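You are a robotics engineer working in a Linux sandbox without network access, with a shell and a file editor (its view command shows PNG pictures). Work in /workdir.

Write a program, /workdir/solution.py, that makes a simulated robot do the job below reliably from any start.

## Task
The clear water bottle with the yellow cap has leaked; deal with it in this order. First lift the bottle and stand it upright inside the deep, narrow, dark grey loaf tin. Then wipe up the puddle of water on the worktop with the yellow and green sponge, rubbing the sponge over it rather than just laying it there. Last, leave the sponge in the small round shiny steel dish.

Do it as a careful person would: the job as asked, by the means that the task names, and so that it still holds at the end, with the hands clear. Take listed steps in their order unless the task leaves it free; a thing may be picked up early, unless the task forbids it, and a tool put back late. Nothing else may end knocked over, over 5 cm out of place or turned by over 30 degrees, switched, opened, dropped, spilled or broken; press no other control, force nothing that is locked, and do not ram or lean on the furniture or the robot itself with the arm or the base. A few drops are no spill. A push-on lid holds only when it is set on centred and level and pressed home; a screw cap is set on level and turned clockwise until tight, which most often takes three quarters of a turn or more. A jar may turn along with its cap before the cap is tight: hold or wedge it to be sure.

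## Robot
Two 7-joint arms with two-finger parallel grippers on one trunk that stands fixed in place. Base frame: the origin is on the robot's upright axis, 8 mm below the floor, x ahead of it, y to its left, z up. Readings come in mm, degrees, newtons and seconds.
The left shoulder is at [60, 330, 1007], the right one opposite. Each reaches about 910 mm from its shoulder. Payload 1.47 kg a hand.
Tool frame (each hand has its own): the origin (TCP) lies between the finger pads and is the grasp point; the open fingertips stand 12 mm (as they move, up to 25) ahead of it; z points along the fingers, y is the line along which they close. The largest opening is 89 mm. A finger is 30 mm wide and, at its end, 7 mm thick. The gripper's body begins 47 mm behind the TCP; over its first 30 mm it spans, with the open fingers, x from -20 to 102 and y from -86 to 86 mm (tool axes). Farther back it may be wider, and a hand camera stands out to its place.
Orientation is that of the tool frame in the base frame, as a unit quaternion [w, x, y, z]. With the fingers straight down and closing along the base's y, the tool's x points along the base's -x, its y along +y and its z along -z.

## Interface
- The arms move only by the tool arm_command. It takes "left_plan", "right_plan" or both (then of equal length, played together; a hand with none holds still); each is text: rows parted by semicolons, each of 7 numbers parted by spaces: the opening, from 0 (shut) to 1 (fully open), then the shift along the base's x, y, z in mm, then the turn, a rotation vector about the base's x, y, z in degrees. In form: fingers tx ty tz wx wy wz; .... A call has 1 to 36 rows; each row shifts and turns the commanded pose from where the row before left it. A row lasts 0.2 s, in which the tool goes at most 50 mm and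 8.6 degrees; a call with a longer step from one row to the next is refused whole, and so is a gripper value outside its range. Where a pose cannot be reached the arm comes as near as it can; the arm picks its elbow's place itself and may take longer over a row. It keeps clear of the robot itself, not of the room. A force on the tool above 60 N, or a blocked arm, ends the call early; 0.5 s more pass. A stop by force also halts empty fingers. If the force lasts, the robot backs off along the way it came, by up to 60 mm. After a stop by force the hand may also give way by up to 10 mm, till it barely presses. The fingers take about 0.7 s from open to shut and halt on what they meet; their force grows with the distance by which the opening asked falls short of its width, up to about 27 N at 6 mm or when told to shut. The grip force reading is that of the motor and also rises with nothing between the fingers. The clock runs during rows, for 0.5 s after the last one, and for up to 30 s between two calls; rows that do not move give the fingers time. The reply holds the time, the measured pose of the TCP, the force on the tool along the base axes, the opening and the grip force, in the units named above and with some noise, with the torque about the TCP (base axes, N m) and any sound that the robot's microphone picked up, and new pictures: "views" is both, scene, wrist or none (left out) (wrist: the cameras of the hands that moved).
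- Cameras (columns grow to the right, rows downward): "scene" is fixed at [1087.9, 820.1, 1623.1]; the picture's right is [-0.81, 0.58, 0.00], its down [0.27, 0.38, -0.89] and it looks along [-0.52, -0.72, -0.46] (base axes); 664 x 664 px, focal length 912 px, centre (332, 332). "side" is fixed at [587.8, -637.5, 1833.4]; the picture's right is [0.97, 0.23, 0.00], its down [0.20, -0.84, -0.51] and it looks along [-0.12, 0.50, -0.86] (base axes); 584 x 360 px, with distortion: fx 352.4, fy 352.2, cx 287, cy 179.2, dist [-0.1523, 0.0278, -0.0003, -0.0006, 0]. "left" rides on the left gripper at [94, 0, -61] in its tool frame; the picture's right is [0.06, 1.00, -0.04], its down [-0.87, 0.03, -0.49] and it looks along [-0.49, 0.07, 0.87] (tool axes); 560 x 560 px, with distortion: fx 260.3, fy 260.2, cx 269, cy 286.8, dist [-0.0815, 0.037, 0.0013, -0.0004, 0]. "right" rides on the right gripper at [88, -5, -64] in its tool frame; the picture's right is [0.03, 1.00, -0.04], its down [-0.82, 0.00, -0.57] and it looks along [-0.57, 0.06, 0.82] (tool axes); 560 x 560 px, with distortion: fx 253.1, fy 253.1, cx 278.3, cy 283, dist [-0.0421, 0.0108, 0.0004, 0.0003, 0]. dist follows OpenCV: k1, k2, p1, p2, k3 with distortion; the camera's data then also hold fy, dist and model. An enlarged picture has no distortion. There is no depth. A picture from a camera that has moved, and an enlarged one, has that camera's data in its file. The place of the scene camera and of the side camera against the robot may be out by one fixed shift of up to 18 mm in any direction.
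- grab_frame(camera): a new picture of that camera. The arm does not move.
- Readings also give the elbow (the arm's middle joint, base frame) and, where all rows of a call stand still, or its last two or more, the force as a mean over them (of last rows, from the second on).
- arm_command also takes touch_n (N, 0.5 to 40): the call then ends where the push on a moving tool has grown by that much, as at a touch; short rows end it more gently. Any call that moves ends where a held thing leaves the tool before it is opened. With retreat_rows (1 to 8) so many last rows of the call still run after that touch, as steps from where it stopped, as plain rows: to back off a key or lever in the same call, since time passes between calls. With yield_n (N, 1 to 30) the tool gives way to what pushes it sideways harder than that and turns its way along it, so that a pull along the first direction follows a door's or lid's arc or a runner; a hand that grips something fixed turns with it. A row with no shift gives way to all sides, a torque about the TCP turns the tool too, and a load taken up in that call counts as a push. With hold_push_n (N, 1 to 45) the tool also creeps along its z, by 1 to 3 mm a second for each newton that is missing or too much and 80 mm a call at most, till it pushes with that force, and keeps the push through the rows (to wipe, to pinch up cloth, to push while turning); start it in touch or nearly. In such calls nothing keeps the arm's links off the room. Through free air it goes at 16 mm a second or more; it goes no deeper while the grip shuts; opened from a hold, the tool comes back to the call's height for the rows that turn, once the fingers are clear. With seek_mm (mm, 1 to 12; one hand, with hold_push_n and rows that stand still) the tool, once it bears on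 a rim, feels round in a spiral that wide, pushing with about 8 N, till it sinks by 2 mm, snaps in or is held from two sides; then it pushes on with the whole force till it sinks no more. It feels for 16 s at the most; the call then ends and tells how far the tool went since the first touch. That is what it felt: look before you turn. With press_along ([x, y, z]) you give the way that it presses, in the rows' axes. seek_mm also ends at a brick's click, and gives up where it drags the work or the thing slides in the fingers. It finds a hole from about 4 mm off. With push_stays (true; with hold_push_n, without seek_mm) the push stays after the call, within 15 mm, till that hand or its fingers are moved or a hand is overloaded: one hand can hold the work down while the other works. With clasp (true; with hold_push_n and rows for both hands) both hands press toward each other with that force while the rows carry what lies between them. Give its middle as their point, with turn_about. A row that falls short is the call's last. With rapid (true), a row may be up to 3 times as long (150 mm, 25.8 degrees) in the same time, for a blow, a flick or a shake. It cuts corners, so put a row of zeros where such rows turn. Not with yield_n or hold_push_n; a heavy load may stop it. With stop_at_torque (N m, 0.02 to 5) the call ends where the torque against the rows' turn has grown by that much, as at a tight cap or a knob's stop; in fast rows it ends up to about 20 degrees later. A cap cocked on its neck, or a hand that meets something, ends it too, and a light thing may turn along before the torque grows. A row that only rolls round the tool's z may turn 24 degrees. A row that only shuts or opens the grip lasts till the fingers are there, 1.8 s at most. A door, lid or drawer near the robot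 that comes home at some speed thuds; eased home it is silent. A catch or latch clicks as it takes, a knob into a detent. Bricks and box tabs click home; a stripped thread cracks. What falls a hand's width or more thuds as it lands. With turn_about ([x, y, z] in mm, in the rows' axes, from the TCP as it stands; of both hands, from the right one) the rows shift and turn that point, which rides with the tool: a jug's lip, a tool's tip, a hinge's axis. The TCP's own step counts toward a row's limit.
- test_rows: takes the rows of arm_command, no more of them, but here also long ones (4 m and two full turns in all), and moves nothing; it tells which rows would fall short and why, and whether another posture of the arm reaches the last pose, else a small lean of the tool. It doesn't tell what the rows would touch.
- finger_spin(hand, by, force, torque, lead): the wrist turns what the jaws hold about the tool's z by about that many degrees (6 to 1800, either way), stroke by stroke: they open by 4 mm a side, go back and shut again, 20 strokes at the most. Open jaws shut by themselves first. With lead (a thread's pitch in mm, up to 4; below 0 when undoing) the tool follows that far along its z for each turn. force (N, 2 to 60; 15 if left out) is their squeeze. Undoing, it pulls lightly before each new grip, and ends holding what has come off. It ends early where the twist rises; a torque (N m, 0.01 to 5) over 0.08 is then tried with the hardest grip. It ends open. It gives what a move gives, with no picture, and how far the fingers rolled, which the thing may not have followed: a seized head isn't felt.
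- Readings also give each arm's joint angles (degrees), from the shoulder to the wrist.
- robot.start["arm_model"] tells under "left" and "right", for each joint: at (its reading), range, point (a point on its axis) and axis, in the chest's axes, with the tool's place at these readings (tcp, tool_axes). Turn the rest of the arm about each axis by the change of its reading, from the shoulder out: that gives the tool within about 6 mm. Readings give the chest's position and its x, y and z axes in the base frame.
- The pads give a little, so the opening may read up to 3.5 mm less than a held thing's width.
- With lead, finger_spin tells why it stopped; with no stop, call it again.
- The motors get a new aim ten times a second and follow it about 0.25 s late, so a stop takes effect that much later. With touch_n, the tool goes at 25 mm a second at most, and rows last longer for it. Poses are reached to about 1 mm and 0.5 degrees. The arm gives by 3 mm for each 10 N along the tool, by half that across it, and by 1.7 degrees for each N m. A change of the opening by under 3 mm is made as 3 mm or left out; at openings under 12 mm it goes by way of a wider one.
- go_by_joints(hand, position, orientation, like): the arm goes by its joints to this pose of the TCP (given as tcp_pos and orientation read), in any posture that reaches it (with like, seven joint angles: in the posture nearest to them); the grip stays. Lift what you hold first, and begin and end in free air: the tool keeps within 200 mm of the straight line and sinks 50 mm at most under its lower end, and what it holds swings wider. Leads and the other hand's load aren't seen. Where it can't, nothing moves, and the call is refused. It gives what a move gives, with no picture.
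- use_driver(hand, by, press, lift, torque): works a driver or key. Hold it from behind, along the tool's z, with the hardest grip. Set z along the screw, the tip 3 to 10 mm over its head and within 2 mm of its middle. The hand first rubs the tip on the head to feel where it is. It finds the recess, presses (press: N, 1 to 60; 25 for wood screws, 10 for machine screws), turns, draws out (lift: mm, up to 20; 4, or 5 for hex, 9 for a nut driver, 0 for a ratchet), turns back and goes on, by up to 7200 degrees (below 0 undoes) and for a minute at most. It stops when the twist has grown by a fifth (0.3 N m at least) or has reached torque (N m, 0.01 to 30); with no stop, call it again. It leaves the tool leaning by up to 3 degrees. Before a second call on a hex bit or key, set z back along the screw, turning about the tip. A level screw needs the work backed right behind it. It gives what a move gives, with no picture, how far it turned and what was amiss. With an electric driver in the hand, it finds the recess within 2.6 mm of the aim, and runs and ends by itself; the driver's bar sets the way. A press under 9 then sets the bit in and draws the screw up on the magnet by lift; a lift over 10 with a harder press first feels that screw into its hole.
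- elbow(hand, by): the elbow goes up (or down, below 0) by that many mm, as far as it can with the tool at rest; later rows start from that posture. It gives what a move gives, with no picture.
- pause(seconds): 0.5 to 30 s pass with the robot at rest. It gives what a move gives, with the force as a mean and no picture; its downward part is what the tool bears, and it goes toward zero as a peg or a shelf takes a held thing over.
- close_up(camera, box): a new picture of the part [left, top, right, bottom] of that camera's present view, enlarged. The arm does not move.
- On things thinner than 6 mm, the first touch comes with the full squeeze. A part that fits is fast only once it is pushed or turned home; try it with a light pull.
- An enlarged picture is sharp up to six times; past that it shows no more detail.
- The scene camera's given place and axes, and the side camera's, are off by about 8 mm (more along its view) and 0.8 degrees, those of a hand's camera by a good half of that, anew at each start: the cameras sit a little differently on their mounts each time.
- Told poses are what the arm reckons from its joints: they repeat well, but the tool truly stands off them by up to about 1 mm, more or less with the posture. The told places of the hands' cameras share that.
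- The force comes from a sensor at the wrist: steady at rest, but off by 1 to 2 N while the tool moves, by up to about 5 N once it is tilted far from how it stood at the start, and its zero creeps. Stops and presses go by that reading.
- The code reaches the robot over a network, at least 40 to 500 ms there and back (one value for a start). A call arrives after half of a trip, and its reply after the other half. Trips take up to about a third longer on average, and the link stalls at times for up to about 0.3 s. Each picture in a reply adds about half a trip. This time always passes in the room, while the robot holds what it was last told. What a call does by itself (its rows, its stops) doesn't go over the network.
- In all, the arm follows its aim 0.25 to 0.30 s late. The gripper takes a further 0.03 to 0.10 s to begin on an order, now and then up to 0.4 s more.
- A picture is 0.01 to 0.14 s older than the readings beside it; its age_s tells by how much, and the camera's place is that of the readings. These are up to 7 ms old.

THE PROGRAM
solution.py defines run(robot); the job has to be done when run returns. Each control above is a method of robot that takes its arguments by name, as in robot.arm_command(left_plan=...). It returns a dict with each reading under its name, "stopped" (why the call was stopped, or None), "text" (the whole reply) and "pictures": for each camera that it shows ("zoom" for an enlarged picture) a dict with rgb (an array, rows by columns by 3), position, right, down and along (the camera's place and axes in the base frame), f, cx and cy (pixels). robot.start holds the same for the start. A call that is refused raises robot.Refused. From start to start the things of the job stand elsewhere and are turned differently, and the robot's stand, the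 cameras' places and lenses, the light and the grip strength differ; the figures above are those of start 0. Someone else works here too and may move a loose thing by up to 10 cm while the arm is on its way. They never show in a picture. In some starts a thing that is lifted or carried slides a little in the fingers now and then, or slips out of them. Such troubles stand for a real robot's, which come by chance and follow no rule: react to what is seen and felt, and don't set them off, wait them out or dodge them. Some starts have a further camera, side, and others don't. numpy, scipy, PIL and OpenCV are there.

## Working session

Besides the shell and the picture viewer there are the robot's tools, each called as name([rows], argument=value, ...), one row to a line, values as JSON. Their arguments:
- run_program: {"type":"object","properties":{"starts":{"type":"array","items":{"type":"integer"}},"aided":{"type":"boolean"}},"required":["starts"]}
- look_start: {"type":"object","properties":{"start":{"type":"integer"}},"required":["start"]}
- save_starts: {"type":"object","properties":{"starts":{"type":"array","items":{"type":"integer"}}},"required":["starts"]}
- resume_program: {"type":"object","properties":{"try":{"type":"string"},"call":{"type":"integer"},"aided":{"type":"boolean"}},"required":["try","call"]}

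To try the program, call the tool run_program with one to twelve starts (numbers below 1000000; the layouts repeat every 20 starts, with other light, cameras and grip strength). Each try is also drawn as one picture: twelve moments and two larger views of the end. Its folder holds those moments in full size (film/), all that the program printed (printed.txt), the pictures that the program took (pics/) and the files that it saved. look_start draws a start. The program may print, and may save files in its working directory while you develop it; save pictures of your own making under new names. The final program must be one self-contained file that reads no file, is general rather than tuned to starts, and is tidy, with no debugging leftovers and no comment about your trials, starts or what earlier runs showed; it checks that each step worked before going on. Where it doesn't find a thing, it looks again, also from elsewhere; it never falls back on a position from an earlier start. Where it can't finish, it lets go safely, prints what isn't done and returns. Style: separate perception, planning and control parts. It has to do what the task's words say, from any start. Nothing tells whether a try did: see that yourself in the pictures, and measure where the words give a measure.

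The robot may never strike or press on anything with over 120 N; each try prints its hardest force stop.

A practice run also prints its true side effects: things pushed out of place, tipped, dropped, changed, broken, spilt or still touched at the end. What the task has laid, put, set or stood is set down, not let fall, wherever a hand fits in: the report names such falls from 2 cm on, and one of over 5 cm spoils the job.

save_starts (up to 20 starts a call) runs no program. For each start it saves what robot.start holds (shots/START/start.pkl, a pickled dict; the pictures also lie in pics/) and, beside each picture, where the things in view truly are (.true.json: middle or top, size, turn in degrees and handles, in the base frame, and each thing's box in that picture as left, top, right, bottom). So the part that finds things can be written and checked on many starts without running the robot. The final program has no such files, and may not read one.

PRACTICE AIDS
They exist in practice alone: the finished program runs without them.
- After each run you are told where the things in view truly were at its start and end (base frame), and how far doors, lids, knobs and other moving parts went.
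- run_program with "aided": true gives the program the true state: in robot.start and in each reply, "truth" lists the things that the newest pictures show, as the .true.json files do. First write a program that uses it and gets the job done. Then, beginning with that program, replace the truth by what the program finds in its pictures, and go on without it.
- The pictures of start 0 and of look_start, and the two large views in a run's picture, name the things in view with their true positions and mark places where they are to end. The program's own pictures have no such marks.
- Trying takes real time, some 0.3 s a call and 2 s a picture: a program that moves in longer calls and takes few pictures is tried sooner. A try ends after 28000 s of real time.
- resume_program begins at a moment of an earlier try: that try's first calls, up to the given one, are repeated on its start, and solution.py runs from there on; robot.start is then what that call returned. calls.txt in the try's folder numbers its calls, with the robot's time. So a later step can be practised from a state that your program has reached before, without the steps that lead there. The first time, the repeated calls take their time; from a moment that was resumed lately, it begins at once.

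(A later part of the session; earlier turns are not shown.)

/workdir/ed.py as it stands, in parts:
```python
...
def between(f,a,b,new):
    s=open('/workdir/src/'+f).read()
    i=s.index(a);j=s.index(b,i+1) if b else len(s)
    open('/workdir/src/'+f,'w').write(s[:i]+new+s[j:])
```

```bash
cd /workdir && cat src/40_plan.py src/50_control.py
```

```text
# ======================================================================================
# Planning
# ======================================================================================

class Setback(Exception):
    """A step did not go as planned and has to be tried anew."""


class Moved(Setback):
    def __init__(self, kind):
        super().__init__(f"the {kind.__name__.lower()} is not where it was")


def cheapest(options, cost, purpose):
    price, option = min(((cost(option), option) for option in options), key=lambda o: o[0], default=(math.inf, None))
    if math.isinf(price):
        raise Setback(f"no way found to {purpose}")
    return option


class Reach:
    """How one arm stands for a tool pose, reckoned from its model with the elbow up."""
    LEAST_SLACK = 5.0

    def __init__(self, start, hand):
        model = start["arm_model"][hand]
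        joints, tool_axis = np.array(model["point"], float), np.array(model["tool_axes"][2], float)
        self.hand = hand
        self.shoulder = np.array(start["chest position"], float) + joints[1]
        self.upper_arm, self.forearm = np.linalg.norm(np.diff(joints[1::2], axis=0), axis=1)
        wrist_to_tcp = np.array(model["tcp"], float) - joints[5]
        self.hand_length = wrist_to_tcp @ tool_axis
        self.wrist_offset = np.linalg.norm(wrist_to_tcp - self.hand_length * tool_axis)
        self.twist_sign = -np.sign(np.array(model["axis"][6]) @ tool_axis)

    def azimuth(self, point):
        return heading(point - self.shoulder)

    def outward(self, angle):
        """The turn about the upright that goes by this angle away from the other arm."""
        return angle * np.sign(self.shoulder[1])

    def spot(self, outward, radius, z):
        return at_height(self.shoulder + radius * direction(self.outward(outward)), z)

    def twist(self, pose):
        """About the last joint's angle: the tool's yaw against the way the arm points."""
        return wrap(pose.yaw - self.azimuth(pose.backed(self.hand_length).p))

    def wrist(self, pose):
        """Where the wrist is, from the shoulder."""
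        axis, flange = pose.axes[:, 2], pose.backed(self.hand_length).p - self.shoulder
        return flange - self.wrist_offset * unit(flange - (flange @ axis) * axis)

    def elbow_and_wrist(self, pose):
        wrist = self.wrist(pose)
        span, way = np.linalg.norm(wrist), unit(wrist)
        along = (self.upper_arm ** 2 + span ** 2 - self.forearm ** 2) / (2 * span)
        elbow = along * way + math.sqrt(max(self.upper_arm ** 2 - along ** 2, 0.0)) * unit(UP - way[2] * way)
        return self.shoulder + elbow, self.shoulder + wrist

    def within(self, pose):
        """The pose, drawn level toward the shoulder if need be: an arm stretched straight can lock."""
        wrist, longest = self.wrist(pose), self.upper_arm + self.forearm - self.LEAST_SLACK
        excess = math.hypot(*wrist[:2]) - math.sqrt(max(longest ** 2 - wrist[2] ** 2, 0.0))
        return pose.at(pose.p - excess * direction(heading(wrist))) if excess > 0 else pose

    def strain(self, pose):
        """Near zero for an easy pose, above one near the arm's limits, infinite beyond them."""
        elbow, wrist = self.elbow_and_wrist(pose)
        span, twist = np.linalg.norm(wrist - self.shoulder), self.twist(pose)
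        slack = min(self.upper_arm + self.forearm - span, span - 190)
        bend = angle_between(wrist - elbow, pose.axes[:, 2])
        across = -self.outward(self.azimuth(wrist))
        if slack < self.LEAST_SLACK + 3 or bend < 15 or abs(twist) > 145 or across > 70:
            return math.inf
        shortfalls = 1.5 - slack / 40, 2.5 - bend / 20, 2 - level_distance(wrist, self.shoulder) / 60
        return (twist / 100) ** 2 + sum(max(0, shortfall) ** 2 for shortfall in shortfalls)

    def between(self, start, goal, fractions, last_joint=None):
        """Poses on the way from start to goal, swinging about the shoulder and unwinding the wrist."""
        twist = self.twist(start)
        if last_joint is not None:
            twist += 360 * round((self.twist_sign * last_joint - twist) / 360)
        first, last = (np.array([self.azimuth(q.p), level_distance(q.p, self.shoulder), q.p[2],
                                 self.azimuth(q.backed(self.hand_length).p) + wound, q.pitch, q.roll])
                       for q, wound in ((start, twist), (goal, self.twist(goal))))
        return [self.within(Pose(at_height(self.shoulder + radius * direction(azimuth), z), *angles))
                for azimuth, radius, z, *angles in first + np.outer(fractions, last - first)]

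    @property
    def rest_pose(self):
        return Pose(self.spot(30, 300, self.shoulder[2] + 260), self.outward(30))


@lru_cache
def hand_points(opening):
    """Points all through the gripper, its camera and the wrist (tool frame)."""
    body = [((-36, 36), (-56, 56), (-130, -47)), ((66, 112), (-24, 24), (-85, -42)),
            ((-65, -40), (-30, 30), (-130, -90)), ((-42, 42), (-42, 42), (-290, -150))]
    return np.concatenate([box_points(box, 14) for box in jaw_boxes(opening)] + [box_points(box, 40) for box in body])


class Obstacles:
    """What a hand must keep clear of: the things of the job by their shapes, and all else as
    the space that neither the latest views nor those of the things show against the bare worktop."""

    def __init__(self, scene):
        self.worktop, self.things = scene.worktop, dict(scene.things)
        self.views = list({*scene.views, *(sightings[-1].view for sightings in scene.sightings.values())})

    @cached_property
    def clear_parts(self):
        known = [self.things[kind].solid for kind in (Tin, Dish, Sponge) if kind in self.things]
        return [np.any([view.bare, *(grow(view.silhouette(solid), 4) for solid in known)], axis=0) * view.open_view
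                for view in self.views]

    def clutter(self, points):
        """About how many of the points lie in unknown things, few of which are tall."""
        clear = np.max([sample(part, view.project(points)) for view, part in zip(self.views, self.clear_parts)], axis=0)
        return ((1 - clear) * np.interp(points[..., 2] - self.worktop, [25, 55, 130], [1.0, 0.15, 0.0])).sum(-1)

    def vessel_gap(self, kind, points):
        return self.things[kind].distance(points).min(-1) if kind in self.things else math.inf

    def bottle_gap(self, points):
        if Bottle not in self.things:
            return math.inf
        offsets = points - self.things[Bottle].place
        radius = np.interp(-offsets[..., 2], [20, 65], [CAP_RADIUS + 2, BOTTLE_RADIUS + 2])
        return np.maximum(np.linalg.norm(offsets[..., :2], axis=-1) - radius, offsets[..., 2]).min(-1)

    def spares_bottle(self, reach, pose, points):
        """Whether the arm, and these points of the hand and its load, stay well off the bottle."""
        elbow, wrist = reach.elbow_and_wrist(pose)
        bones = np.concatenate([np.linspace(reach.shoulder, elbow, 10), np.linspace(elbow, wrist, 12)])
        return self.bottle_gap(bones) > 80 and self.bottle_gap(pose.to_base(points)) > 22


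@dataclass(frozen=True)
class Hold:
    """A way to hold a thing: the arm, the tool's pose with the thing unturned at the origin,
    and the opening with which the fingers go round it."""
    reach: Reach
    tool: Pose
    opening: float

    def pose(self, place, yaw, tilt=LEVEL):
        turn = attitude(yaw, tilt)
        return Pose.of(place + turn.apply(self.tool.p), turn * self.tool.rotation)

    def squared(self):
        """The hold once the pads have turned the thing square to themselves."""
        return replace(self, tool=Pose(self.tool.p * [1, 0, 1], 180 * round(self.tool.yaw / 180), self.tool.pitch))


@dataclass(frozen=True)
class Grasp:
    """A thing as it stood when it was taken, and how it was taken."""
    thing: object
    hold: Hold

    @property
    def pose(self):
        return self.hold.pose(self.thing.place, self.thing.yaw, self.thing.tilt)

    def thing_below(self, pose):
        """The thing carried along to another tool pose, and let down to its old level."""
        place = pose.to_base(self.pose.to_tool(self.thing.place))
        return replace(self.thing, place=at_height(place, self.thing.place[2]),
                       yaw=self.thing.yaw + pose.yaw - self.pose.yaw, tilt=LEVEL)


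def plan_look(reaches, target, distance, side, obstacles, points, other_eye=None):
    """An arm and a pose that have target in the open part of the picture, turned outward by about side.
    For depth, it is seen from another direction than from other_eye."""
    blocking = points[points[:, 2] > -30] - CAMERA_PLACE
    slope = math.tan((np.arctan2(blocking[:, 0], blocking[:, 2]).max() + math.radians(20)) / 2)

    def option(reach, turn, pitch, farther):
        sight = (distance + farther - CAMERA_PLACE[2]) * np.array([slope, 0, 1])
        pose = Pose(target, reach.azimuth(target) + reach.outward(side + turn), pitch)
        pose = pose.at(pose.to_base(-CAMERA_PLACE - sight))
        cost = (reach.strain(pose) + abs(turn) / 30 + abs(pitch - 23) / 15 + farther / 25
                + level_distance(target, reach.shoulder) / 200)
        if other_eye is not None:
            cost += max(0, 19 - angle_between(pose.axes @ sight, target - other_eye)) / 2
        return reach, pose, cost if math.isfinite(cost) and obstacles.spares_bottle(reach, pose, points) else math.inf

    choices = itertools.product(reaches, range(-75, 76, 25), range(0, 51, 10), (0, 60, 120))
    return cheapest(itertools.starmap(option, choices), lambda o: o[2], "look there")[:2]


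def plan_route(reach, start, goal, obstacles, points):
    """Stops on the way to goal: over the low things, and over the bottle if it is in the way."""
    for height in (135, BOTTLE_HEIGHT + 85):
        stops = [pose.backed_to(obstacles.worktop + height) for pose in (start, goal)]
        if all(obstacles.spares_bottle(reach, q, points) for q in reach.between(*stops, np.linspace(0, 1, 25))):
            break
    return stops + [goal]


def plan_bottle_move(reaches, bottle, tin):
    """A hold on the cap from above, and the yaws for taking the bottle and for setting it down."""
    def strain(hold, place, yaw):
        pose = hold.pose(at_height(place, bottle.place[2]), yaw)
        return max(hold.reach.strain(q) for q in (pose, pose.raised(BOTTLE_LIFT), pose.backed(60)))

    def option(reach, pitch):
        hold = Hold(reach, Pose(-CAP_GRIP_DEPTH * UP, 0, pitch), FULL_OPENING)
        ends = [min((strain(hold, thing.place, yaw), yaw) for yaw in range(0, 360, 15)) for thing in (bottle, tin)]
        return hold, ends[0][1], ends[1][1], ends[0][0] + ends[1][0] + abs(pitch - 15) / 15

    options = itertools.starmap(option, itertools.product(reaches, range(0, 56, 5)))
    return cheapest(options, lambda o: o[3], "reach both the bottle and the tin")[:3]


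def squeezed_width(sponge):
    return round(0.66 * sponge.size[1])


def sponge_holds(reach, sponge):
    """Holds across the sponge's width, the fingertips just clear of its underside, each with a
    price for being less sure than the plain one."""
    squeezed = squeezed_width(sponge)
    square = itertools.product((0,), (0, -10, 10, -20, 20), (18, 10))
    for skew, slide, play in (*square, (-18, 0, 26), (18, 0, 26)):
        opening = round(min(sponge.size[1] + play, FULL_OPENING))
        for yaw, pitch, roll in itertools.product((0, 180), range(0, 51, 10), (0, -6, 6, -12, 12)):
            tool = Pose(np.zeros(3), yaw + skew, pitch, roll).backed(fingertip_lead(squeezed) - 13)
            lowest = min(tool.to_base(hand_points(o))[:, 2].min() for o in (squeezed, opening))
            rise = max(FINGERTIP_CLEARANCE - lowest, sponge.size[2] - 30)
            price = ((pitch - 15) / 25) ** 2 + (roll / 5) ** 2 + abs(skew) / 9 + abs(slide) / 15 + abs(play - 18) / 12
            yield Hold(reach, tool.at(tool.p + [slide, 0, rise]), opening), price


def plan_sponge_hold(reaches, sponge, goals, obstacles, failed):
    """A hold that is clear of the neighbours and also serves at the goals; failed holds are shunned."""
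    @lru_cache(None)
    def strain_at_goals(reach, pitch):
        return sum(min(reach.strain(Pose(goal + 30 * UP, yaw, pitch)) for yaw in range(0, 360, 20)) for goal in goals)

    def cost(option):
        hold, price = option
        reach, pose, hand = hold.reach, Grasp(sponge, hold).pose, hand_points(hold.opening)
        price += max(reach.strain(pose), reach.strain(pose.backed(90))) + strain_at_goals(reach, pose.pitch)
        if math.isinf(price) or not all(obstacles.spares_bottle(reach, pose.backed(d), hand) for d in (0, 100)):
            return math.inf
        points = np.concatenate([pose.backed(d).to_base(hand) for d in (0, 25)])
        crowding = sum(max(0, 6 - obstacles.vessel_gap(kind, points)) for kind in (Tin, Dish))
        shunning = sum(8 * math.exp(-np.linalg.norm(pose.to_base(hand[::9]) - q.to_base(hand[::9]), axis=1).mean() / 40)
                       for q in failed)
        return price + obstacles.clutter(points) / 2 + crowding + shunning

    options = (option for reach in reaches for option in sponge_holds(reach, sponge))
    return cheapest(options, cost, "take the sponge")[0]


def lanes_over(puddle):
    """Points that zigzag over the puddle, first along it and then across it."""
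    middle, outline = puddle.place, puddle.outline[:, :2].astype(np.float32)
    lengthwise = heading(np.linalg.svd(puddle.outline - middle, full_matrices=False)[2][0])
    ticks = np.arange(-100.0, 101.0, 4.0)
    zigzag = np.array([(along * (-1) ** i, across, 0) for i, across in enumerate(ticks[1::3]) for along in ticks])
    points = middle + np.concatenate([turned(zigzag, lengthwise + turn) for turn in (0, 90)])
    return np.array([p for p in points if cv2.pointPolygonTest(outline, tuple(p[:2]), True) > -4])


def plan_wipe(grasp, puddle, obstacles):
    """Tool poses that rub the sponge from the puddle's middle over every part of it and back,
    shying from what stands near."""
    hold, size = grasp.hold.squared(), grasp.thing.size
    reach, middle = hold.reach, at_height(puddle.place, obstacles.worktop)
    wet = lanes_over(puddle) * [1, 1, 0] + obstacles.worktop * UP
    spots = Grid(middle, 56.0, 7.0).points.reshape(-1, 3)
    stray = np.linalg.norm(spots - (0.15 * middle + 0.85 * wet)[:, None], axis=2)
    sides = rounded_rectangle(size[0] + 14, size[1] + 14, 10.0, (7, 5))
    rings = (1.0, size[2] - 3), (1.0, 6), (0.75, 6), (0.45, 6)
    load = hold.tool.to_tool(np.concatenate([share * sides + height * UP for share, height in rings]))
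    body = np.concatenate([load, hand_points(round(0.7 * size[1]))])

    def option(yaw):
        pose = hold.pose(middle, yaw)
        if math.isinf(reach.strain(pose)):
            return None, math.inf
        points = pose.to_base(body) + (spots - middle)[:, None]
        crowding = (obstacles.clutter(points) + np.maximum(0, 3 - obstacles.vessel_gap(Dish, points)) / 2
                    + np.maximum(0, 5 - obstacles.vessel_gap(Tin, points))
                    + 10 * np.maximum(0, 22 - obstacles.bottle_gap(points)))
        uncovered = np.maximum(0, (np.abs(turned(wet[:, None] - spots, -yaw))[..., :2] - size[:2] / 2).max(2) + 6)
        costs = stray / 15 + crowding + 3 * uncovered
        places = ndimage.gaussian_filter1d(spots[costs.argmin(1)], 0.8, axis=0)[::2]
        poses = [hold.pose(place, yaw) for place in places]
        if not all(obstacles.spares_bottle(reach, q, load) for q in poses[::4]):
            return None, math.inf
        return poses, costs.min(1).mean() + costs.min(1).max() / 2 + max(map(reach.strain, poses[::4]))

    lanes = cheapest(map(option, range(0, 360, 15)), lambda o: o[1], "rub over the puddle")[0]
    landing = min(lanes, key=lambda pose: level_distance(pose.p, hold.pose(middle, pose.yaw - hold.tool.yaw).p))
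    return [landing, *lanes, *reversed(lanes), landing]


def plan_sponge_drop(grasp, dish, obstacles):
    """The pose that has the sponge in the middle of the dish."""
    hold = grasp.hold.squared()

    def cost(pose):
        hand, ends = hand_points(hold.opening), (pose, pose.backed(120))
        if not all(obstacles.spares_bottle(hold.reach, end, hand) for end in ends):
            return math.inf
        return (sum(map(hold.reach.strain, ends)) + obstacles.clutter(pose.to_base(hand)) / 2
                + max(0, 10 - obstacles.vessel_gap(Tin, pose.to_base(hand))))

    return cheapest((hold.pose(dish.place + 2 * UP, yaw) for yaw in range(0, 360, 15)), cost, "reach the dish")


# ======================================================================================
# Control
# ======================================================================================

class Arm:
    """One arm with its gripper and camera."""
    MOST_ROWS, MOST_TURN = 36, 8.0

    def __init__(self, robot, hand):
        self.robot, self.hand = robot, hand
        self.reach, self.mount = Reach(robot.start, hand), Mount()
        self.readings = robot.start
        self.asked_opening = FULL_OPENING
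        self.load = None
        if hand in robot.start["pictures"]:
            self._view_of(robot.start)

    def _read(self, name):
        return self.readings[f"{self.hand}_{name}"]

    @property
    def pose(self):
        w, x, y, z = self._read("orientation")
        return Pose.of(self._read("tcp_pos"), Rotation.from_quat([x, y, z, w]))

    @property
    def opening(self):
        return self._read("opening")

    @property
    def grips_something(self):
        return self.opening > 12 and self._read("grip_force") > 1.5

    @property
    def points(self):
        """Points of the hand and of what it holds (tool frame)."""
        hand = hand_points(round(self.opening))
        return hand if self.load is None else np.concatenate([hand, self.load])

    def _view_of(self, reply):
        view = View(reply["pictures"][self.hand], self.pose, self.opening, self.mount, self.load)
        if self.opening > FULL_OPENING - 2 and len(self.mount.views) < 7:
            self.mount.learn(view)
        return view

    def look(self):
        return self._view_of(self.robot.grab_frame(camera=self.hand))

    @staticmethod
    def _rows(poses):
        return np.array([[*(b.p - a.p), *(b.rotation * a.rotation.inv()).as_rotvec(degrees=True)]
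                         for a, b in zip(poses, poses[1:])])

    def _send(self, rows, **options):
        """Run rows of shifts and turns; gives why they were stopped, if they were."""
        fingers = self.asked_opening / FULL_OPENING
        for part in np.split(rows, range(self.MOST_ROWS, len(rows), self.MOST_ROWS)):
            aim = self.pose.p + part[:, :3].sum(0)
            plan = "; ".join(" ".join(f"{value:.3f}" for value in (fingers, *row)) for row in part)
            self.readings = self.robot.arm_command(**{f"{self.hand}_plan": plan}, **options)
            if self.load is not None and not self.grips_something:
                self.load = None
                raise Setback("it slipped out of the fingers")
            if self.readings["stopped"]:
                return self.readings["stopped"]
            if np.linalg.norm(self.pose.p - aim) > 20:
                raise Setback("the arm fell short")
        return None

    def _rows_to(self, goal, step, ramp):
        def rows(speeds):
            way = self.reach.between(self.pose, goal, np.cumsum(speeds) / speeds.sum(), self._read("joint angles")[6])
            return self._rows([self.pose, *way])

        shift, turn = np.linalg.norm(rows(np.ones(10)).reshape(-1, 2, 3), axis=2).max(0)
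        count = max(1, math.ceil(10 * max(shift / step, turn / self.MOST_TURN)))
        return rows(np.convolve(np.ones(count), np.ones(min(ramp, count) + 1)))

    def is_at(self, pose):
        row = self._rows([self.pose, pose])[0]
        return np.linalg.norm(row[:3]) < 1.5 and np.linalg.norm(row[3:]) < 1

    def move(self, goal, step=40.0):
        """Go through free air, easing in and out, at most step mm a row."""
        stopped = None if self.is_at(goal) else self._send(self._rows_to(goal, step, 3))
        if stopped:
            raise Setback(stopped)

    def follow(self, route):
        for stop in route:
            self.move(stop, 40.0 if self.load is None else 28.0)

    def feel_toward(self, goal, step=5.0):
        """Go slowly till the goal or a touch; gives the way that was left at a touch, else None."""
        touched = self._send(self._rows_to(goal, step, 0), touch_n=TOUCH_FORCE)
        return np.linalg.norm(self.pose.p - goal.p) if touched else None

    def rub(self, poses):
        """Follow poses over the worktop while pressing down on it."""
        places = np.array([pose.p[:2] for pose in (self.pose, *poses)])
        covered = np.r_[0, np.cumsum(np.linalg.norm(np.diff(places, axis=0), axis=1))]
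        steps = np.diff([np.interp(np.arange(0, covered[-1] + 9, 9), covered, column) for column in places.T]).T
        stopped = self._send(np.pad(steps, ((0, 0), (0, 4))), hold_push_n=WIPE_FORCE, press_along=[0, 0, -1])
        if stopped:
            raise Setback(stopped)

    def open_to(self, opening):
        self.load = None
        if abs(opening - self.asked_opening) > 1:
            self.asked_opening = opening
            self._send(np.zeros((2, 6)))

    def grip(self, opening, solid):
        """Close on a thing that has these points."""
        self.open_to(opening)
        if not self.grips_something:
            raise Setback("the fingers closed on nothing")
        self.load = self.pose.to_tool(solid)
```

```bash
cd /workdir && cat src/60_job.py; cat logwrap.py
```

```text
# ======================================================================================
# The job
# ======================================================================================

class Job:
    """The three steps. Each begins from whatever state it finds and raises Setback if it fails."""

    def __init__(self, robot):
        self.robot, self.scene = robot, Scene()
        self.arms = {hand: Arm(robot, hand) for hand in ("left", "right")}
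        self.arm = self.arms["right"]
        self.search_spots = itertools.cycle(SEARCH_SPOTS)
        self.grasp = None
        self.failed_grasps = []
        self.wiping_begun = False

    # ---- Moving about and looking

    @property
    def reaches(self):
        """The arms that may move now."""
        return [arm.reach for arm in self.arms.values() if arm is self.arm or self.arm.load is None]

    def travel(self, reach, goal):
        """Bring an arm to a pose; the other one makes room first."""
        for arm in self.arms.values():
            if arm.reach is not reach and level_distance(arm.pose.p, arm.reach.rest_pose.p) > 20:
                arm.follow(plan_route(arm.reach, arm.pose, arm.reach.rest_pose, Obstacles(self.scene), arm.points))
        self.arm = self.arms[reach.hand]
        self.arm.follow(plan_route(reach, self.arm.pose, goal, Obstacles(self.scene), self.arm.points))

    def look(self):
        self.scene.views.append(self.arm.look())
        return self.scene.views[-1]

    def look_from(self, reach, pose):
        self.travel(reach, pose)
        return self.look()

    def look_at(self, target, distance, side=0, reach=None, other_eye=None):
        reaches, obstacles = [reach] if reach else self.reaches, Obstacles(self.scene)
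        return self.look_from(*plan_look(reaches, target, distance, side, obstacles, self.arm.points, other_eye))

    def survey(self, *kinds):
        """Look over the worktop, from ever new places, till each of these things has been seen."""
        spots = itertools.islice(self.search_spots, len(SEARCH_SPOTS))
        while missing := [kind for kind in kinds if kind not in self.scene]:
            spot = next(spots, None)
            if spot is None:
                raise Setback(f"the {missing[0].__name__.lower()} is nowhere to be seen")
            reaches = sorted(self.reaches, key=lambda reach: reach is not self.arm.reach)
            views = [self.look_at(reach.spot(*spot, self.scene.worktop), 400, 0, reach) for reach in reaches]
            for kind in (Bottle, Tin, Sponge, Puddle, Dish):
                if kind not in self.scene:
                    self.scene.search(kind, views)

    def look_closely(self, kind, distance, reach=None):
        """Place a thing anew from close by, from other sides too if need be; tells whether it was there."""
        self.survey(kind)
        return any(self.scene.relocate(kind, self.look_at(self.scene[kind].place, distance + farther, side, reach))
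                   for side, farther in ((0, 0), (60, 70), (-60, 70)))

    def inspect(self, kind, distance, reach=None):
        if not self.look_closely(kind, distance, reach):
            self.scene.forget(kind)
            raise Moved(kind)
        return self.scene[kind]

    def pinpoint(self, kind, distance, side, reach=None):
        """Place the bottle or the sponge by two close views, the second one turned by about side."""
        place = self.inspect(kind, distance, reach).place
        view = self.look_at(place, distance, side, self.arm.reach, self.scene.views[-1].position)
        if not self.scene.triangulate(kind, view):
            raise Moved(kind)
        return self.scene[kind]

    def confirm(self, kind, view):
        if not (self.scene.triangulate(kind, view) or self.scene[kind].shows_in(view)):
            raise Moved(kind)
        return self.scene[kind]

    def verify(self, kind, view):
        if not self.scene.stands(kind, view):
            raise Moved(kind)

    # ---- Letting go

    def release(self):
        """Open the hand and lift it clear; what it held is now to be looked for below it."""
        grasp, self.grasp = self.grasp, None
        self.scene.expect(grasp.thing_below(self.arm.pose))
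        self.arm.open_to(grasp.hold.opening)
        self.arm.move(self.arm.pose.raised(50), 15.0)

    def free_the_hand(self):
        """Put what is still held back where it was taken."""
        if self.arm.load is not None:
            above = self.grasp.pose.raised(BOTTLE_LIFT)
            self.arm.move(self.arm.pose.at(at_height(self.arm.pose.p, above.p[2])), 16.0)
            self.travel(self.arm.reach, above)
            self.arm.feel_toward(self.grasp.pose.raised(-10), 3.5)
        if self.grasp:
            self.release()
        self.arm.open_to(FULL_OPENING)

    # ---- The bottle

    def take_bottle(self):
        """Grip the cap from above and lift; gives the pose for setting the bottle down."""
        self.free_the_hand()
        self.survey(Bottle, Tin)
        reach = plan_bottle_move(self.reaches, self.scene[Bottle], self.scene[Tin])[0].reach
        tin, bottle = self.inspect(Tin, 290, reach), self.pinpoint(Bottle, 130, 0, reach)
        hold, yaw, final_yaw = plan_bottle_move([reach], bottle, tin)
        self.arm.move(hold.pose(bottle.place, yaw).backed(65))
        self.grasp = Grasp(replace(self.confirm(Bottle, self.look()), yaw=yaw), hold)
        self.arm.move(self.grasp.pose.backed(45), 15.0)
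        if self.arm.feel_toward(self.grasp.pose):
            raise Setback("the fingers met something on their way to the cap")
        if not self.grasp.thing.shows_in(self.arm.look()):
            raise Moved(Bottle)
        self.arm.grip(0, self.grasp.thing.body)
        self.arm.move(self.grasp.pose.raised(BOTTLE_LIFT), 18.0)
        if self.bottle_rise(self.arm.look()) < BOTTLE_LIFT - 14:
            raise Setback("the cap has slid down to the fingertips")
        return hold.pose(at_height(tin.place, self.grasp.thing.place[2]), final_yaw)

    def bottle_rise(self, view):
        """How much higher than at its taking a view shows the held bottle."""
        bottle = Bottle(self.arm.pose.p + CAP_GRIP_DEPTH * UP)
        return bottle.place[2] - bottle.sag(view) - self.grasp.thing.place[2]

    def stand_bottle_in_tin(self):
        standing = self.take_bottle()
        self.arm.move(standing.raised(BOTTLE_LIFT), 24.0)
        self.verify(Tin, self.look())
        touched = self.arm.feel_toward(standing.raised(-20), 3.5)
        view = self.look()
        self.verify(Tin, view)
        if not touched or self.bottle_rise(view) > 14:
            raise Setback("the bottle did not come down on the tin's floor")
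        self.release()
        self.check_bottle()

    def check_bottle(self):
        bottle, view = self.inspect(Bottle, 130), self.scene.views[-1]
        if not self.scene.relocate(Tin, view):
            self.verify(Tin, view)
        tin = self.scene[Tin]
        if tin.distance(at_height(bottle.place, tin.place[2])) > -20:
            raise Setback("the bottle is not in the tin")

    # ---- The sponge

    def measure_sponge(self):
        """Place the sponge; at first that also gives the level of the worktop under it."""
        sponge = self.pinpoint(Sponge, 220, 50)
        if not self.wiping_begun and sponge.tilt == LEVEL and abs(sponge.place[2] - WORKTOP_GUESS) < 22:
            self.scene.set_worktop(sponge.place[2])
        return sponge

    def take_sponge(self, *goal_kinds):
        self.free_the_hand()
        sponge = self.measure_sponge()
        goals = [self.scene[kind].place for kind in goal_kinds if kind in self.scene]
        hold = plan_sponge_hold(self.reaches, sponge, goals, Obstacles(self.scene), self.failed_grasps)
        sponge = self.confirm(Sponge, self.look_from(hold.reach, Grasp(sponge, hold).pose.backed(90)))
        self.grasp = Grasp(sponge, hold)
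        self.arm.open_to(hold.opening)
        self.arm.move(self.grasp.pose.backed(80))
        if (self.arm.feel_toward(self.grasp.pose) or 0) > 5:
            self.failed_grasps.append(self.grasp.pose)
            raise Setback("the hand met something on its way to the sponge")
        if not sponge.shows_in(self.arm.look()):
            raise Moved(Sponge)
        self.arm.grip(squeezed_width(sponge), sponge.solid)
        self.wiping_begun = True
        self.arm.move(self.arm.pose.raised(15), 8.0)

    def hover_over_puddle(self):
        """Bring the sponge over the puddle; gives the poses for one round of rubbing from there."""
        poses = plan_wipe(self.grasp, self.scene[Puddle], Obstacles(self.scene))
        self.travel(self.arm.reach, poses[0].backed(60))
        return poses

    def rub_over_puddle(self):
        poses, view = self.hover_over_puddle(), self.look()
        for kind in (Dish, Tin):
            if not self.scene.stands(kind, view):
                self.look_closely(kind, 200)
                poses = self.hover_over_puddle()
        left = self.arm.feel_toward(poses[0].backed(12)) or self.arm.feel_toward(poses[0].raised(-15), 3.0)
        if left is None or self.arm.pose.p[2] > poses[0].p[2] + 20:
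            self.arm.move(poses[0].backed(60), 15.0)
            self.look_closely(Dish, 200)
            raise Setback("the sponge did not come down on the worktop")
        self.arm.rub(poses * WIPE_ROUNDS)
        self.arm.move(self.arm.pose.raised(15), 8.0)

    def measure_puddle(self):
        """Outline the puddle while it is whole. A clear sighting stands even if something now hides it."""
        if not self.look_closely(Puddle, 260) and self.scene.sightings[Puddle][-1].merit < 0.015:
            self.scene.forget(Puddle)
            raise Moved(Puddle)

    def wipe_puddle(self):
        if not self.wiping_begun:
            self.free_the_hand()
            self.measure_puddle()
            self.inspect(Dish, 260)
        if self.arm.load is None:
            self.take_sponge(Puddle, Dish)
        self.rub_over_puddle()
        puddle = self.scene[Puddle]
        if all(puddle.wet_share(self.look_at(puddle.place, 210, side)) > 0.04 for side in (0, 60)):
            raise Setback("the worktop is still wet")

    def leave_sponge_in_dish(self):
        if self.arm.load is None:
            self.take_sponge(Dish)
        dish = self.inspect(Dish, 190)
        drop = plan_sponge_drop(self.grasp, dish, Obstacles(self.scene))
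        self.verify(Dish, self.look_from(self.arm.reach, drop.raised(50)))
        left = self.arm.feel_toward(drop.raised(-15), 3.0)
        if left is None or left > 35 or not dish.shows_in(self.arm.look()):
            self.arm.move(drop.raised(50), 15.0)
            raise Setback("the sponge did not come down on the dish's floor")
        self.release()
        view = self.look_at(dish.place, 200, 0, self.arm.reach)
        seen = self.scene.relocate(Sponge, view) or self.scene[Sponge].shows_in(view)
        if not (seen and dish.shows_in(view) and level_distance(self.scene[Sponge].place, dish.place) < 22):
            raise Setback("the sponge is not well within the dish")

    # ---- The whole

    def withdraw(self):
        self.free_the_hand()
        self.travel(self.arm.reach, self.arm.reach.rest_pose)

    def persist(self, step, attempts=ATTEMPTS):
        """Try a step till it has worked; tells whether it has."""
        for _ in range(attempts):
            try:
                step()
                return True
            except (Setback, self.robot.Refused) as setback:
                print(f"Setback: {setback}")
        return False

    def run(self):
        steps = {"stand the bottle in the tin": self.stand_bottle_in_tin,
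                 "wipe up the puddle": self.wipe_puddle,
                 "leave the sponge in the dish": self.leave_sponge_in_dish,
                 "see that the bottle still stands in the tin": self.check_bottle}
        undone = list(itertools.dropwhile(lambda name: self.persist(steps[name]), steps))
        if self.wiping_begun and self.arm.load is not None:
            self.persist(self.leave_sponge_in_dish, 2)
        self.persist(self.withdraw)
        print("Not done: " + "; ".join(undone) if undone else "Done.")


def run(robot):
    Job(robot).run()


# ---- practice only ----
class _Log:
    def __init__(s, robot):
        s._r = robot; s.start = robot.start; s.Refused = robot.Refused; s.n = 0; s.T = {}; s.rec = []
        s._note('start', {}, robot.start)
    def _note(s, name, k, r):
        s.rec.append((s.n, name, {a: b for a, b in k.items()}, {a: ({c: {e: f for e, f in p.items() if e != 'rgb'} for c, p in b.items()} if a == 'pictures' else b) for a, b in r.items() if a != 'text'}))
        h = 'left' if ('left_plan' in k or k.get('camera') == 'left' or k.get('hand') == 'left') else 'right'
        if name in ('arm_command', 'go_by_joints', 'pause', 'elbow'):
            o = {a: b for a, b in k.items() if 'plan' not in a and a != 'press_along'}
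            w, x, y, z = r[h + '_orientation']
            e = (Rotation.from_quat([x, y, z, w]) * FLIP).as_euler('ZXY', degrees=True)
            print('#', s.n, r['time'], h[0], r[h + '_tcp_pos'], 'ypr %.0f %.0f %.0f' % (e[0], -e[2], e[1]), 'F', r[h + '_ft_force'], 'o', r[h + '_opening'], r[h + '_grip_force'], 'J', *[int(v) for v in r[h + '_joint angles']], *o, (r['stopped'] or '')[:110], *[(a, b) for a, b in r.items() if 'sound' in a or 'heard' in a])
        elif name != 'start':
            print('#', s.n, name, k.get('camera'))
        for t in r.get('truth') or []:
            old = s.T.get(t['name'])
            if old and (np.linalg.norm(np.subtract(old['centre'], t['centre'])) > 1.9 or abs(old.get('tilt', 0) - t.get('tilt', 0)) > 1) and t['name'] != 'lid':
                print('#    ->', t['name'], t['centre'], t.get('yaw'), t.get('tilt'))
            s.T[t['name']] = t
    def __getattr__(s, name):
        f = getattr(s._r, name)
        def call(**k):
            r = f(**k); s.n += 1; s._note(name, k, r); return r
        return call
import builtins as _b
def print(*a, **k):
    with open('log.txt', 'a') as f: _b.print(*a, file=f)
    if a and str(a[0]).startswith(('Not done', 'Done', 'Trace', 'Setback')): _b.print(*a)
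def _spy(name):
    f = getattr(Scene, name)
    def g(self, kind, *a):
        r = f(self, kind, *a); t = self.things.get(kind); s = self.sightings.get(kind)
        print('   ', name, kind.__name__, r, t and np.round(t.place, 1), *[np.round(getattr(t, k), 2) for k in ('yaw', 'tilt', 'scale', 'size') if hasattr(t, k)], 'merit', s and round(float(s[-1].merit), 3))
        return r
    setattr(Scene, name, g)
for _n in ('search', 'relocate', 'triangulate'): _spy(_n)
_run = run
def run(robot):
    import pickle, traceback
    robot = _Log(robot)
    try:
        globals().get('_prelude', lambda r: None)(robot)
        _run(robot)
    except Exception:
        print(traceback.format_exc())
    pickle.dump(robot.rec, open('rec.pkl', 'wb'))
def _tell(cls, name):
    f = getattr(cls, name)
    def g(self, *a):
        r = f(self, *a); print('   ', type(self).__name__, name, *[x.__name__ for x in a if isinstance(x, type)], r); return r
    setattr(cls, name, g)
for _c, _n in ((Puddle, 'wet_share'), (Scene, 'stands'), (Vessel, 'shows_in'), (Sponge, 'shows_in'), (Job, 'bottle_rise')): _tell(_c, _n)
```

```bash
cd /workdir && export OMP_NUM_THREADS=1 OPENBLAS_NUM_THREADS=1 && cat ed.py && cat t_cover.py && cat t_mock.py && nproc
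```

```text
def sub(f,a,b):
    s=open('/workdir/src/'+f).read()
    assert s.count(a)==1,(f,s.count(a),a[:60])
    open('/workdir/src/'+f,'w').write(s.replace(a,b))
def between(f,a,b,new):
    s=open('/workdir/src/'+f).read()
    i=s.index(a);j=s.index(b,i+1) if b else len(s)
    open('/workdir/src/'+f,'w').write(s[:i]+new+s[j:])
from dev import *
S=build()
def fake(st,h,q):
    q0=mkpose(S,st,h);p=dict(st['pictures'][h]);A=np.array([p[k] for k in('right','down','along')])@q0.axes@q.axes.T
    p.update(position=q.to_base(q0.to_tool(p['position'])),right=A[0],down=A[1],along=A[2]);return S.View(p,q,88.8,S.Mount())
ST=[start(k) for k in range(20)]
G=S.Grid(np.array([0,0,0.]),1000,10);P=G.points[:,90:]
def cover(v,kind):
    z,r,st={'cap':(1108,22,38),'sponge':(940,60,38),'dish':(946,70,42),'tin':(980,90,42)}[kind];Q=P+[0,0,z]
    return np.all([v.shows(Q+d) for d in S.circle(r,6)],0)&(S.unit(v.position-Q)[...,2]>np.sin(np.radians(st)))
def ov(R,o): return S.plan_look([R],R.spot(*o,914),400,0,S.Obstacles(S.Scene()),S.hand_points(89))[1]
def draw(OV):
    ims=[];ks=np.argsort([-min(s['pictures'][h]['f'] for h in('left','right')) for s in ST])[:3]
    VV=[[fake(ST[k],h,ov(S.Reach(ST[k],h),o)) for o in OV for h in('left','right')] for k in ks]
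    R=S.Reach(ST[0],'left');[print(o,q.p,round(q.yaw-o[0]),q.pitch,round(R.strain(q),1)) for o in OV for q in[ov(R,o)]]
    for kind,name in (('cap','water bottle'),('sponge','sponge'),('dish','steel parts dish'),('tin','loaf tin')):
        c=np.min([np.sum([cover(v,kind) for v in V],0) for V in VV],0)
        im=np.array([(60,60,60),(80,160,255),(150,230,200),(255,255,255)],np.uint8)[np.minimum(c,3)];im=cv2.resize(im,None,fx=3,fy=3,interpolation=0)
        for k in range(20):
            x,y,_=truth(k)[name]['centre'];cv2.circle(im,(int((x+100)*.3),int((y+1000)*.3)),2,(255,0,0),-1)
        for y in(-330,330):
            for r in(8,300,750): cv2.circle(im,(48,int((y+1000)*.3)),int(r*.3),(0,0,255))
        ims.append(im)
    mont(ims,4,'v/a.png',['cap','sponge','dish','tin'])
if __name__=='__main__':
    draw(S.SEARCH_SPOTS)
from dev import *
import types,collections
from dataclasses import replace
S=build();rnd=np.random.default_rng(int(sys.argv[1]));ROT={4:50,8:-40}
ST={k:start(k) for k in range(20)};TR={k:truth(k) for k in range(20)}
for s in ST.values(): s['pictures']={}
S.Obstacles.clutter=lambda s,p:0*p[...,0,0]
W={};OUT=[];S.print=lambda *a:OUT.append(a[0])
class V:
    def __init__(s,q): s.tool=q;s.position=q.to_base(S.CAMERA_PLACE)
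    def sees(s,p):
        d=s.tool.to_tool(p)-S.CAMERA_PLACE;a=np.degrees(np.arctan2(d[0],d[2]));z=d@[-.52,0,.85]
        return z>0 and -48<a<12 and abs(d[1]/z)<.85 and S.unit(s.position-p)[2]>.66
S.Arm.look=lambda s:V(s.pose)
for K in (S.Bottle,S.Tin,S.Dish,S.Sponge,S.Puddle):
    K.spot=classmethod(lambda c,v,w,l:S.Sighting(W[c],v,None,.2) if v.sees(W[c].place) else None);K.shows_in=lambda s,v:True;K.fitted=lambda s,o:(s,0)
S.Bottle.sag=lambda s,v:0;S.Puddle.wet_share=lambda s,v:0 if v.sees(s.place) else 1;S.WIPE_ROUNDS=1
class Robot:
    class Refused(Exception): pass
    def __init__(s,st): s.start=st;s.r=dict(st);s.R={h:S.Reach(st,h) for h in('left','right')};s.held=None;s.m=collections.defaultdict(lambda:(1e9,));s.n=0
    def note(s,k,v): s.m[k]=min(s.m[k],(round(float(v)),s.n))
    def arm_command(s,touch_n=None,hold_push_n=None,press_along=None,**k):
        (h,plan),=k.items();h=h[:-5];r=s.r=dict(s.r);R=s.R[h];q=mkpose(S,r,h);r['stopped']=None;s.n+=1;o='left' if h=='right' else 'right';qo=mkpose(S,r,o)
        bones=lambda R,q:np.concatenate([np.linspace(a,b,8) for a,b in zip([R.shoulder,*R.elbow_and_wrist(q)],[*R.elbow_and_wrist(q),q.p])]);bo=bones(s.R[o],qo)
        for row in plan.split(';'):
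            f,*d=map(float,row.split());d=np.array(d)
            if np.linalg.norm(d[:3])>50 or np.linalg.norm(d[3:])>8.6: raise s.Refused('long row %s'%d)
            q=S.Pose.of(q.p+d[:3],Rotation.from_rotvec(d[3:],degrees=True)*q.rotation)
            if s.held and f>.7: s.held=None
            if not s.held and f<.6:
                K=S.Bottle if f==0 else S.Sponge;s.held=(K,q.to_tool(W[K].place),W[K].place[2],W[K].yaw-q.yaw)
            r[h+'_opening']=max(f*89,30);r[h+'_grip_force']=5.*bool(s.held)
            if s.held: W[s.held[0]]=replace(W[s.held[0]],place=q.to_base(s.held[1]),yaw=s.held[3]+q.yaw)
            if hold_push_n and rnd.random()<.8: continue
            e,w=R.elbow_and_wrist(q);sp=np.linalg.norm(w-R.shoulder);P=q.to_base(S.hand_points(round(r[h+'_opening'])));b=bones(R,q)
            s.note('slack',R.upper_arm+R.forearm-sp);s.note('span',sp);s.note('axis',S.level_distance(w,R.shoulder));s.note('bend',S.angle_between(w-e,q.axes[:,2]));s.note('twist',-abs(R.twist(q)) if s.n>4 else 0)
            s.note('arms',np.linalg.norm(b[:,None]-bo,axis=2).min());s.note('tin',W[S.Tin].distance(P).min());s.note('top',P[:,2].min()-W[S.Tin].place[2])
            ob=S.Obstacles(types.SimpleNamespace(worktop=0,things=W,views=[],sightings={}));s.note('armbottle',ob.bottle_gap(b[:16]))
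            if S.level_distance(q.p,W[S.Bottle].place)>45: s.note('bottle',ob.bottle_gap(P))
            if s.held and s.held[0] is S.Sponge: s.note('bottle',ob.bottle_gap(W[S.Sponge].solid));s.note('tin',W[S.Tin].distance(W[S.Sponge].solid).min())
            if touch_n and s.held and W[s.held[0]].place[2]<s.held[2]: r['stopped']='touch';break
        x,y,z,w=q.rotation.as_quat();r[h+'_orientation']=[w,x,y,z];r[h+'_tcp_pos']=q.p;r[h+'_joint angles']=[0]*6+[R.twist_sign*R.twist(q)]
        if VERB: print(s.n,h,q.p,round(q.yaw),round(q.pitch),r[h+'_opening'])
        return r
LIM=dict(slack=4,span=185,axis=70,bend=14,twist=-160,arms=150,tin=1,top=3,armbottle=60,bottle=12);ALL=collections.defaultdict(list);VERB=0
for it in range(int(sys.argv[2])):
    i,j=rnd.integers(20),rnd.choice(list(range(20))+[4,8]*2);sh=np.array([rnd.choice([0,0,-100]),rnd.normal(0,40),0])*(j not in ROT);ys=rnd.uniform(0,180);sd=rnd.integers(1e9)
    if len(sys.argv)>3:
        if it!=int(sys.argv[3]): continue
        VERB=1
    a=ROT.get(j,0)-ROT.get(i,0);T=TR[i];pj=pud('start%d'%j)+sh;z=pj[2]
    P=lambda n,zz:S.at_height(pj+S.turned(np.array(T[n]['centre'])-pud('start%d'%i),a),zz)
    W.clear();W.update({type(x):x for x in(S.Bottle(P('water bottle',z+196)),S.Tin(P('loaf tin',z),T['loaf tin']['yaw']+a),S.Dish(P('steel parts dish',z)),S.Sponge(P('sponge',z),ys,S.SPONGE_SIZE),S.Puddle(pj+S.turned(S.circle(1,100)*[31,43,0],a)))})
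    W0={k.__name__[0]:tuple(int(x) for x in v.place[:2]) for k,v in W.items()};OUT.clear();rb=Robot(ST[j]);keep=rnd;rnd=np.random.default_rng(sd);S.run(rb);rnd=keep
    bad={k:v for k,v in rb.m.items() if v[0]<LIM[k]};[ALL[k].append(v[0]) for k,v in rb.m.items()]
    if bad or OUT!=['Done.']: print(it,i,j,sh[0],bad,OUT[0] if OUT!=['Done.'] else '',OUT[-1][:4],W0)
print({k:np.percentile(v,[0,10,50]).tolist() for k,v in ALL.items()})
1
```

```bash
cd /workdir && export OMP_NUM_THREADS=1 OPENBLAS_NUM_THREADS=1 && python - <<'E'
from ed import *
between('00_head.py','SEARCH_SPOTS =','\n\n\n# =====','''SEARCH_SPOTS = ((-12, 480), (25, 420), (-25, 700), (80, 400), (12, 600), (40, 580), (0, 740),
                (-5, 300), (50, 300), (105, 320), (-45, 520), (35, 740), (80, 640))''')
E
sh mk.sh; rm -f v/a.png; python t_cover.py; timeout 500 python t_mock.py 0 100
```

```text
1562 core.py
(-12, 480) [ 409.2  255.6 1294.9] 0 20 0.0
(25, 420) [ 329.1  455.3 1294.9] 0 20 0.0
(-25, 700) [ 524.6  113.1 1267.7] 0 30 0.0
(80, 400) [ 108.1  602.5 1294.9] 0 20 0.0
(12, 600) [ 526.5  429.  1294.9] 0 20 0.0
(40, 580) [ 410.   623.5 1294.9] 0 20 0.0
(0, 740) [ 612.7  329.8 1267.7] 0 30 0.0
(-5, 300) [ 304.   308.5 1310.5] 0 10 0.0
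(50, 300) [ 217.5  517.5 1310.5] 0 10 0.0
(105, 320) [  -8.6  585.7 1310.5] 0 10 0.0
(-45, 520) [ 340.7   49.1 1294.9] 0 20 0.0
(35, 740) [ 512.7  646.8 1267.7] 0 30 0.0
(80, 640) [ 138.6  775.6 1267.7] 0 30 0.0
7 7 16 -100.0 {'axis': (64, 10)}  Done {'B': (321, -449), 'T': (400, -93), 'D': (364, 333), 'S': (636, 136), 'P': (404, 89)}
11 7 7 -100.0 {'axis': (60, 10)}  Done {'B': (335, -387), 'T': (414, -31), 'D': (378, 395), 'S': (650, 198), 'P': (418, 151)}
14 9 8 -0.0 {'axis': (44, 17)}  Done {'B': (135, -556), 'T': (335, -430), 'D': (541, -171), 'S': (641, -381), 'P': (436, -297)}
18 8 11 -100.0 {'axis': (65, 8)}  Done {'B': (347, -349), 'T': (419, -12), 'D': (358, 345), 'S': (702, 233), 'P': (411, 162)}
28 10 8 -0.0 {'axis': (45, 17)}  Done {'B': (127, -561), 'T': (323, -438), 'D': (474, -134), 'S': (692, -455), 'P': (436, -297)}
43 10 8 0.0 {'axis': (45, 17)}  Done {'B': (127, -561), 'T': (323, -438), 'D': (474, -134), 'S': (692, -455), 'P': (436, -297)}
69 10 8 0.0 {'axis': (45, 17)}  Done {'B': (127, -561), 'T': (323, -438), 'D': (474, -134), 'S': (692, -455), 'P': (436, -297)}
80 4 8 0.0 {'axis': (68, 16)}  Done {'B': (144, -609), 'T': (292, -390), 'D': (632, -35), 'S': (687, -434), 'P': (436, -297)}
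85 15 4 0.0 {'axis': (40, 60)}  Done {'B': (844, 124), 'T': (521, 319), 'D': (153, 498), 'S': (404, 598), 'P': (385, 438)}
88 9 8 0.0 {'axis': (44, 17)}  Done {'B': (135, -556), 'T': (335, -430), 'D': (541, -171), 'S': (641, -381), 'P': (436, -297)}
97 19 9 -100.0 {'axis': (39, 11)}  Done {'B': (282, -404), 'T': (382, -109), 'D': (408, 294), 'S': (596, 105), 'P': (425, 47)}
{'slack': [5.0, 15.9, 47.0], 'span': [224.0, 256.0, 299.5], 'axis': [39.0, 67.7, 97.5], 'bend': [19.0, 35.8, 48.5], 'twist': [-106.0, -90.1, -79.0], 'arms': [208.0, 242.5, 295.0], 'tin': [4.0, 7.0, 18.0], 'top': [5.0, 6.0, 6.0], 'armbottle': [80.0, 88.9, 145.0], 'bottle': [21.0, 29.0, 38.0]}
```

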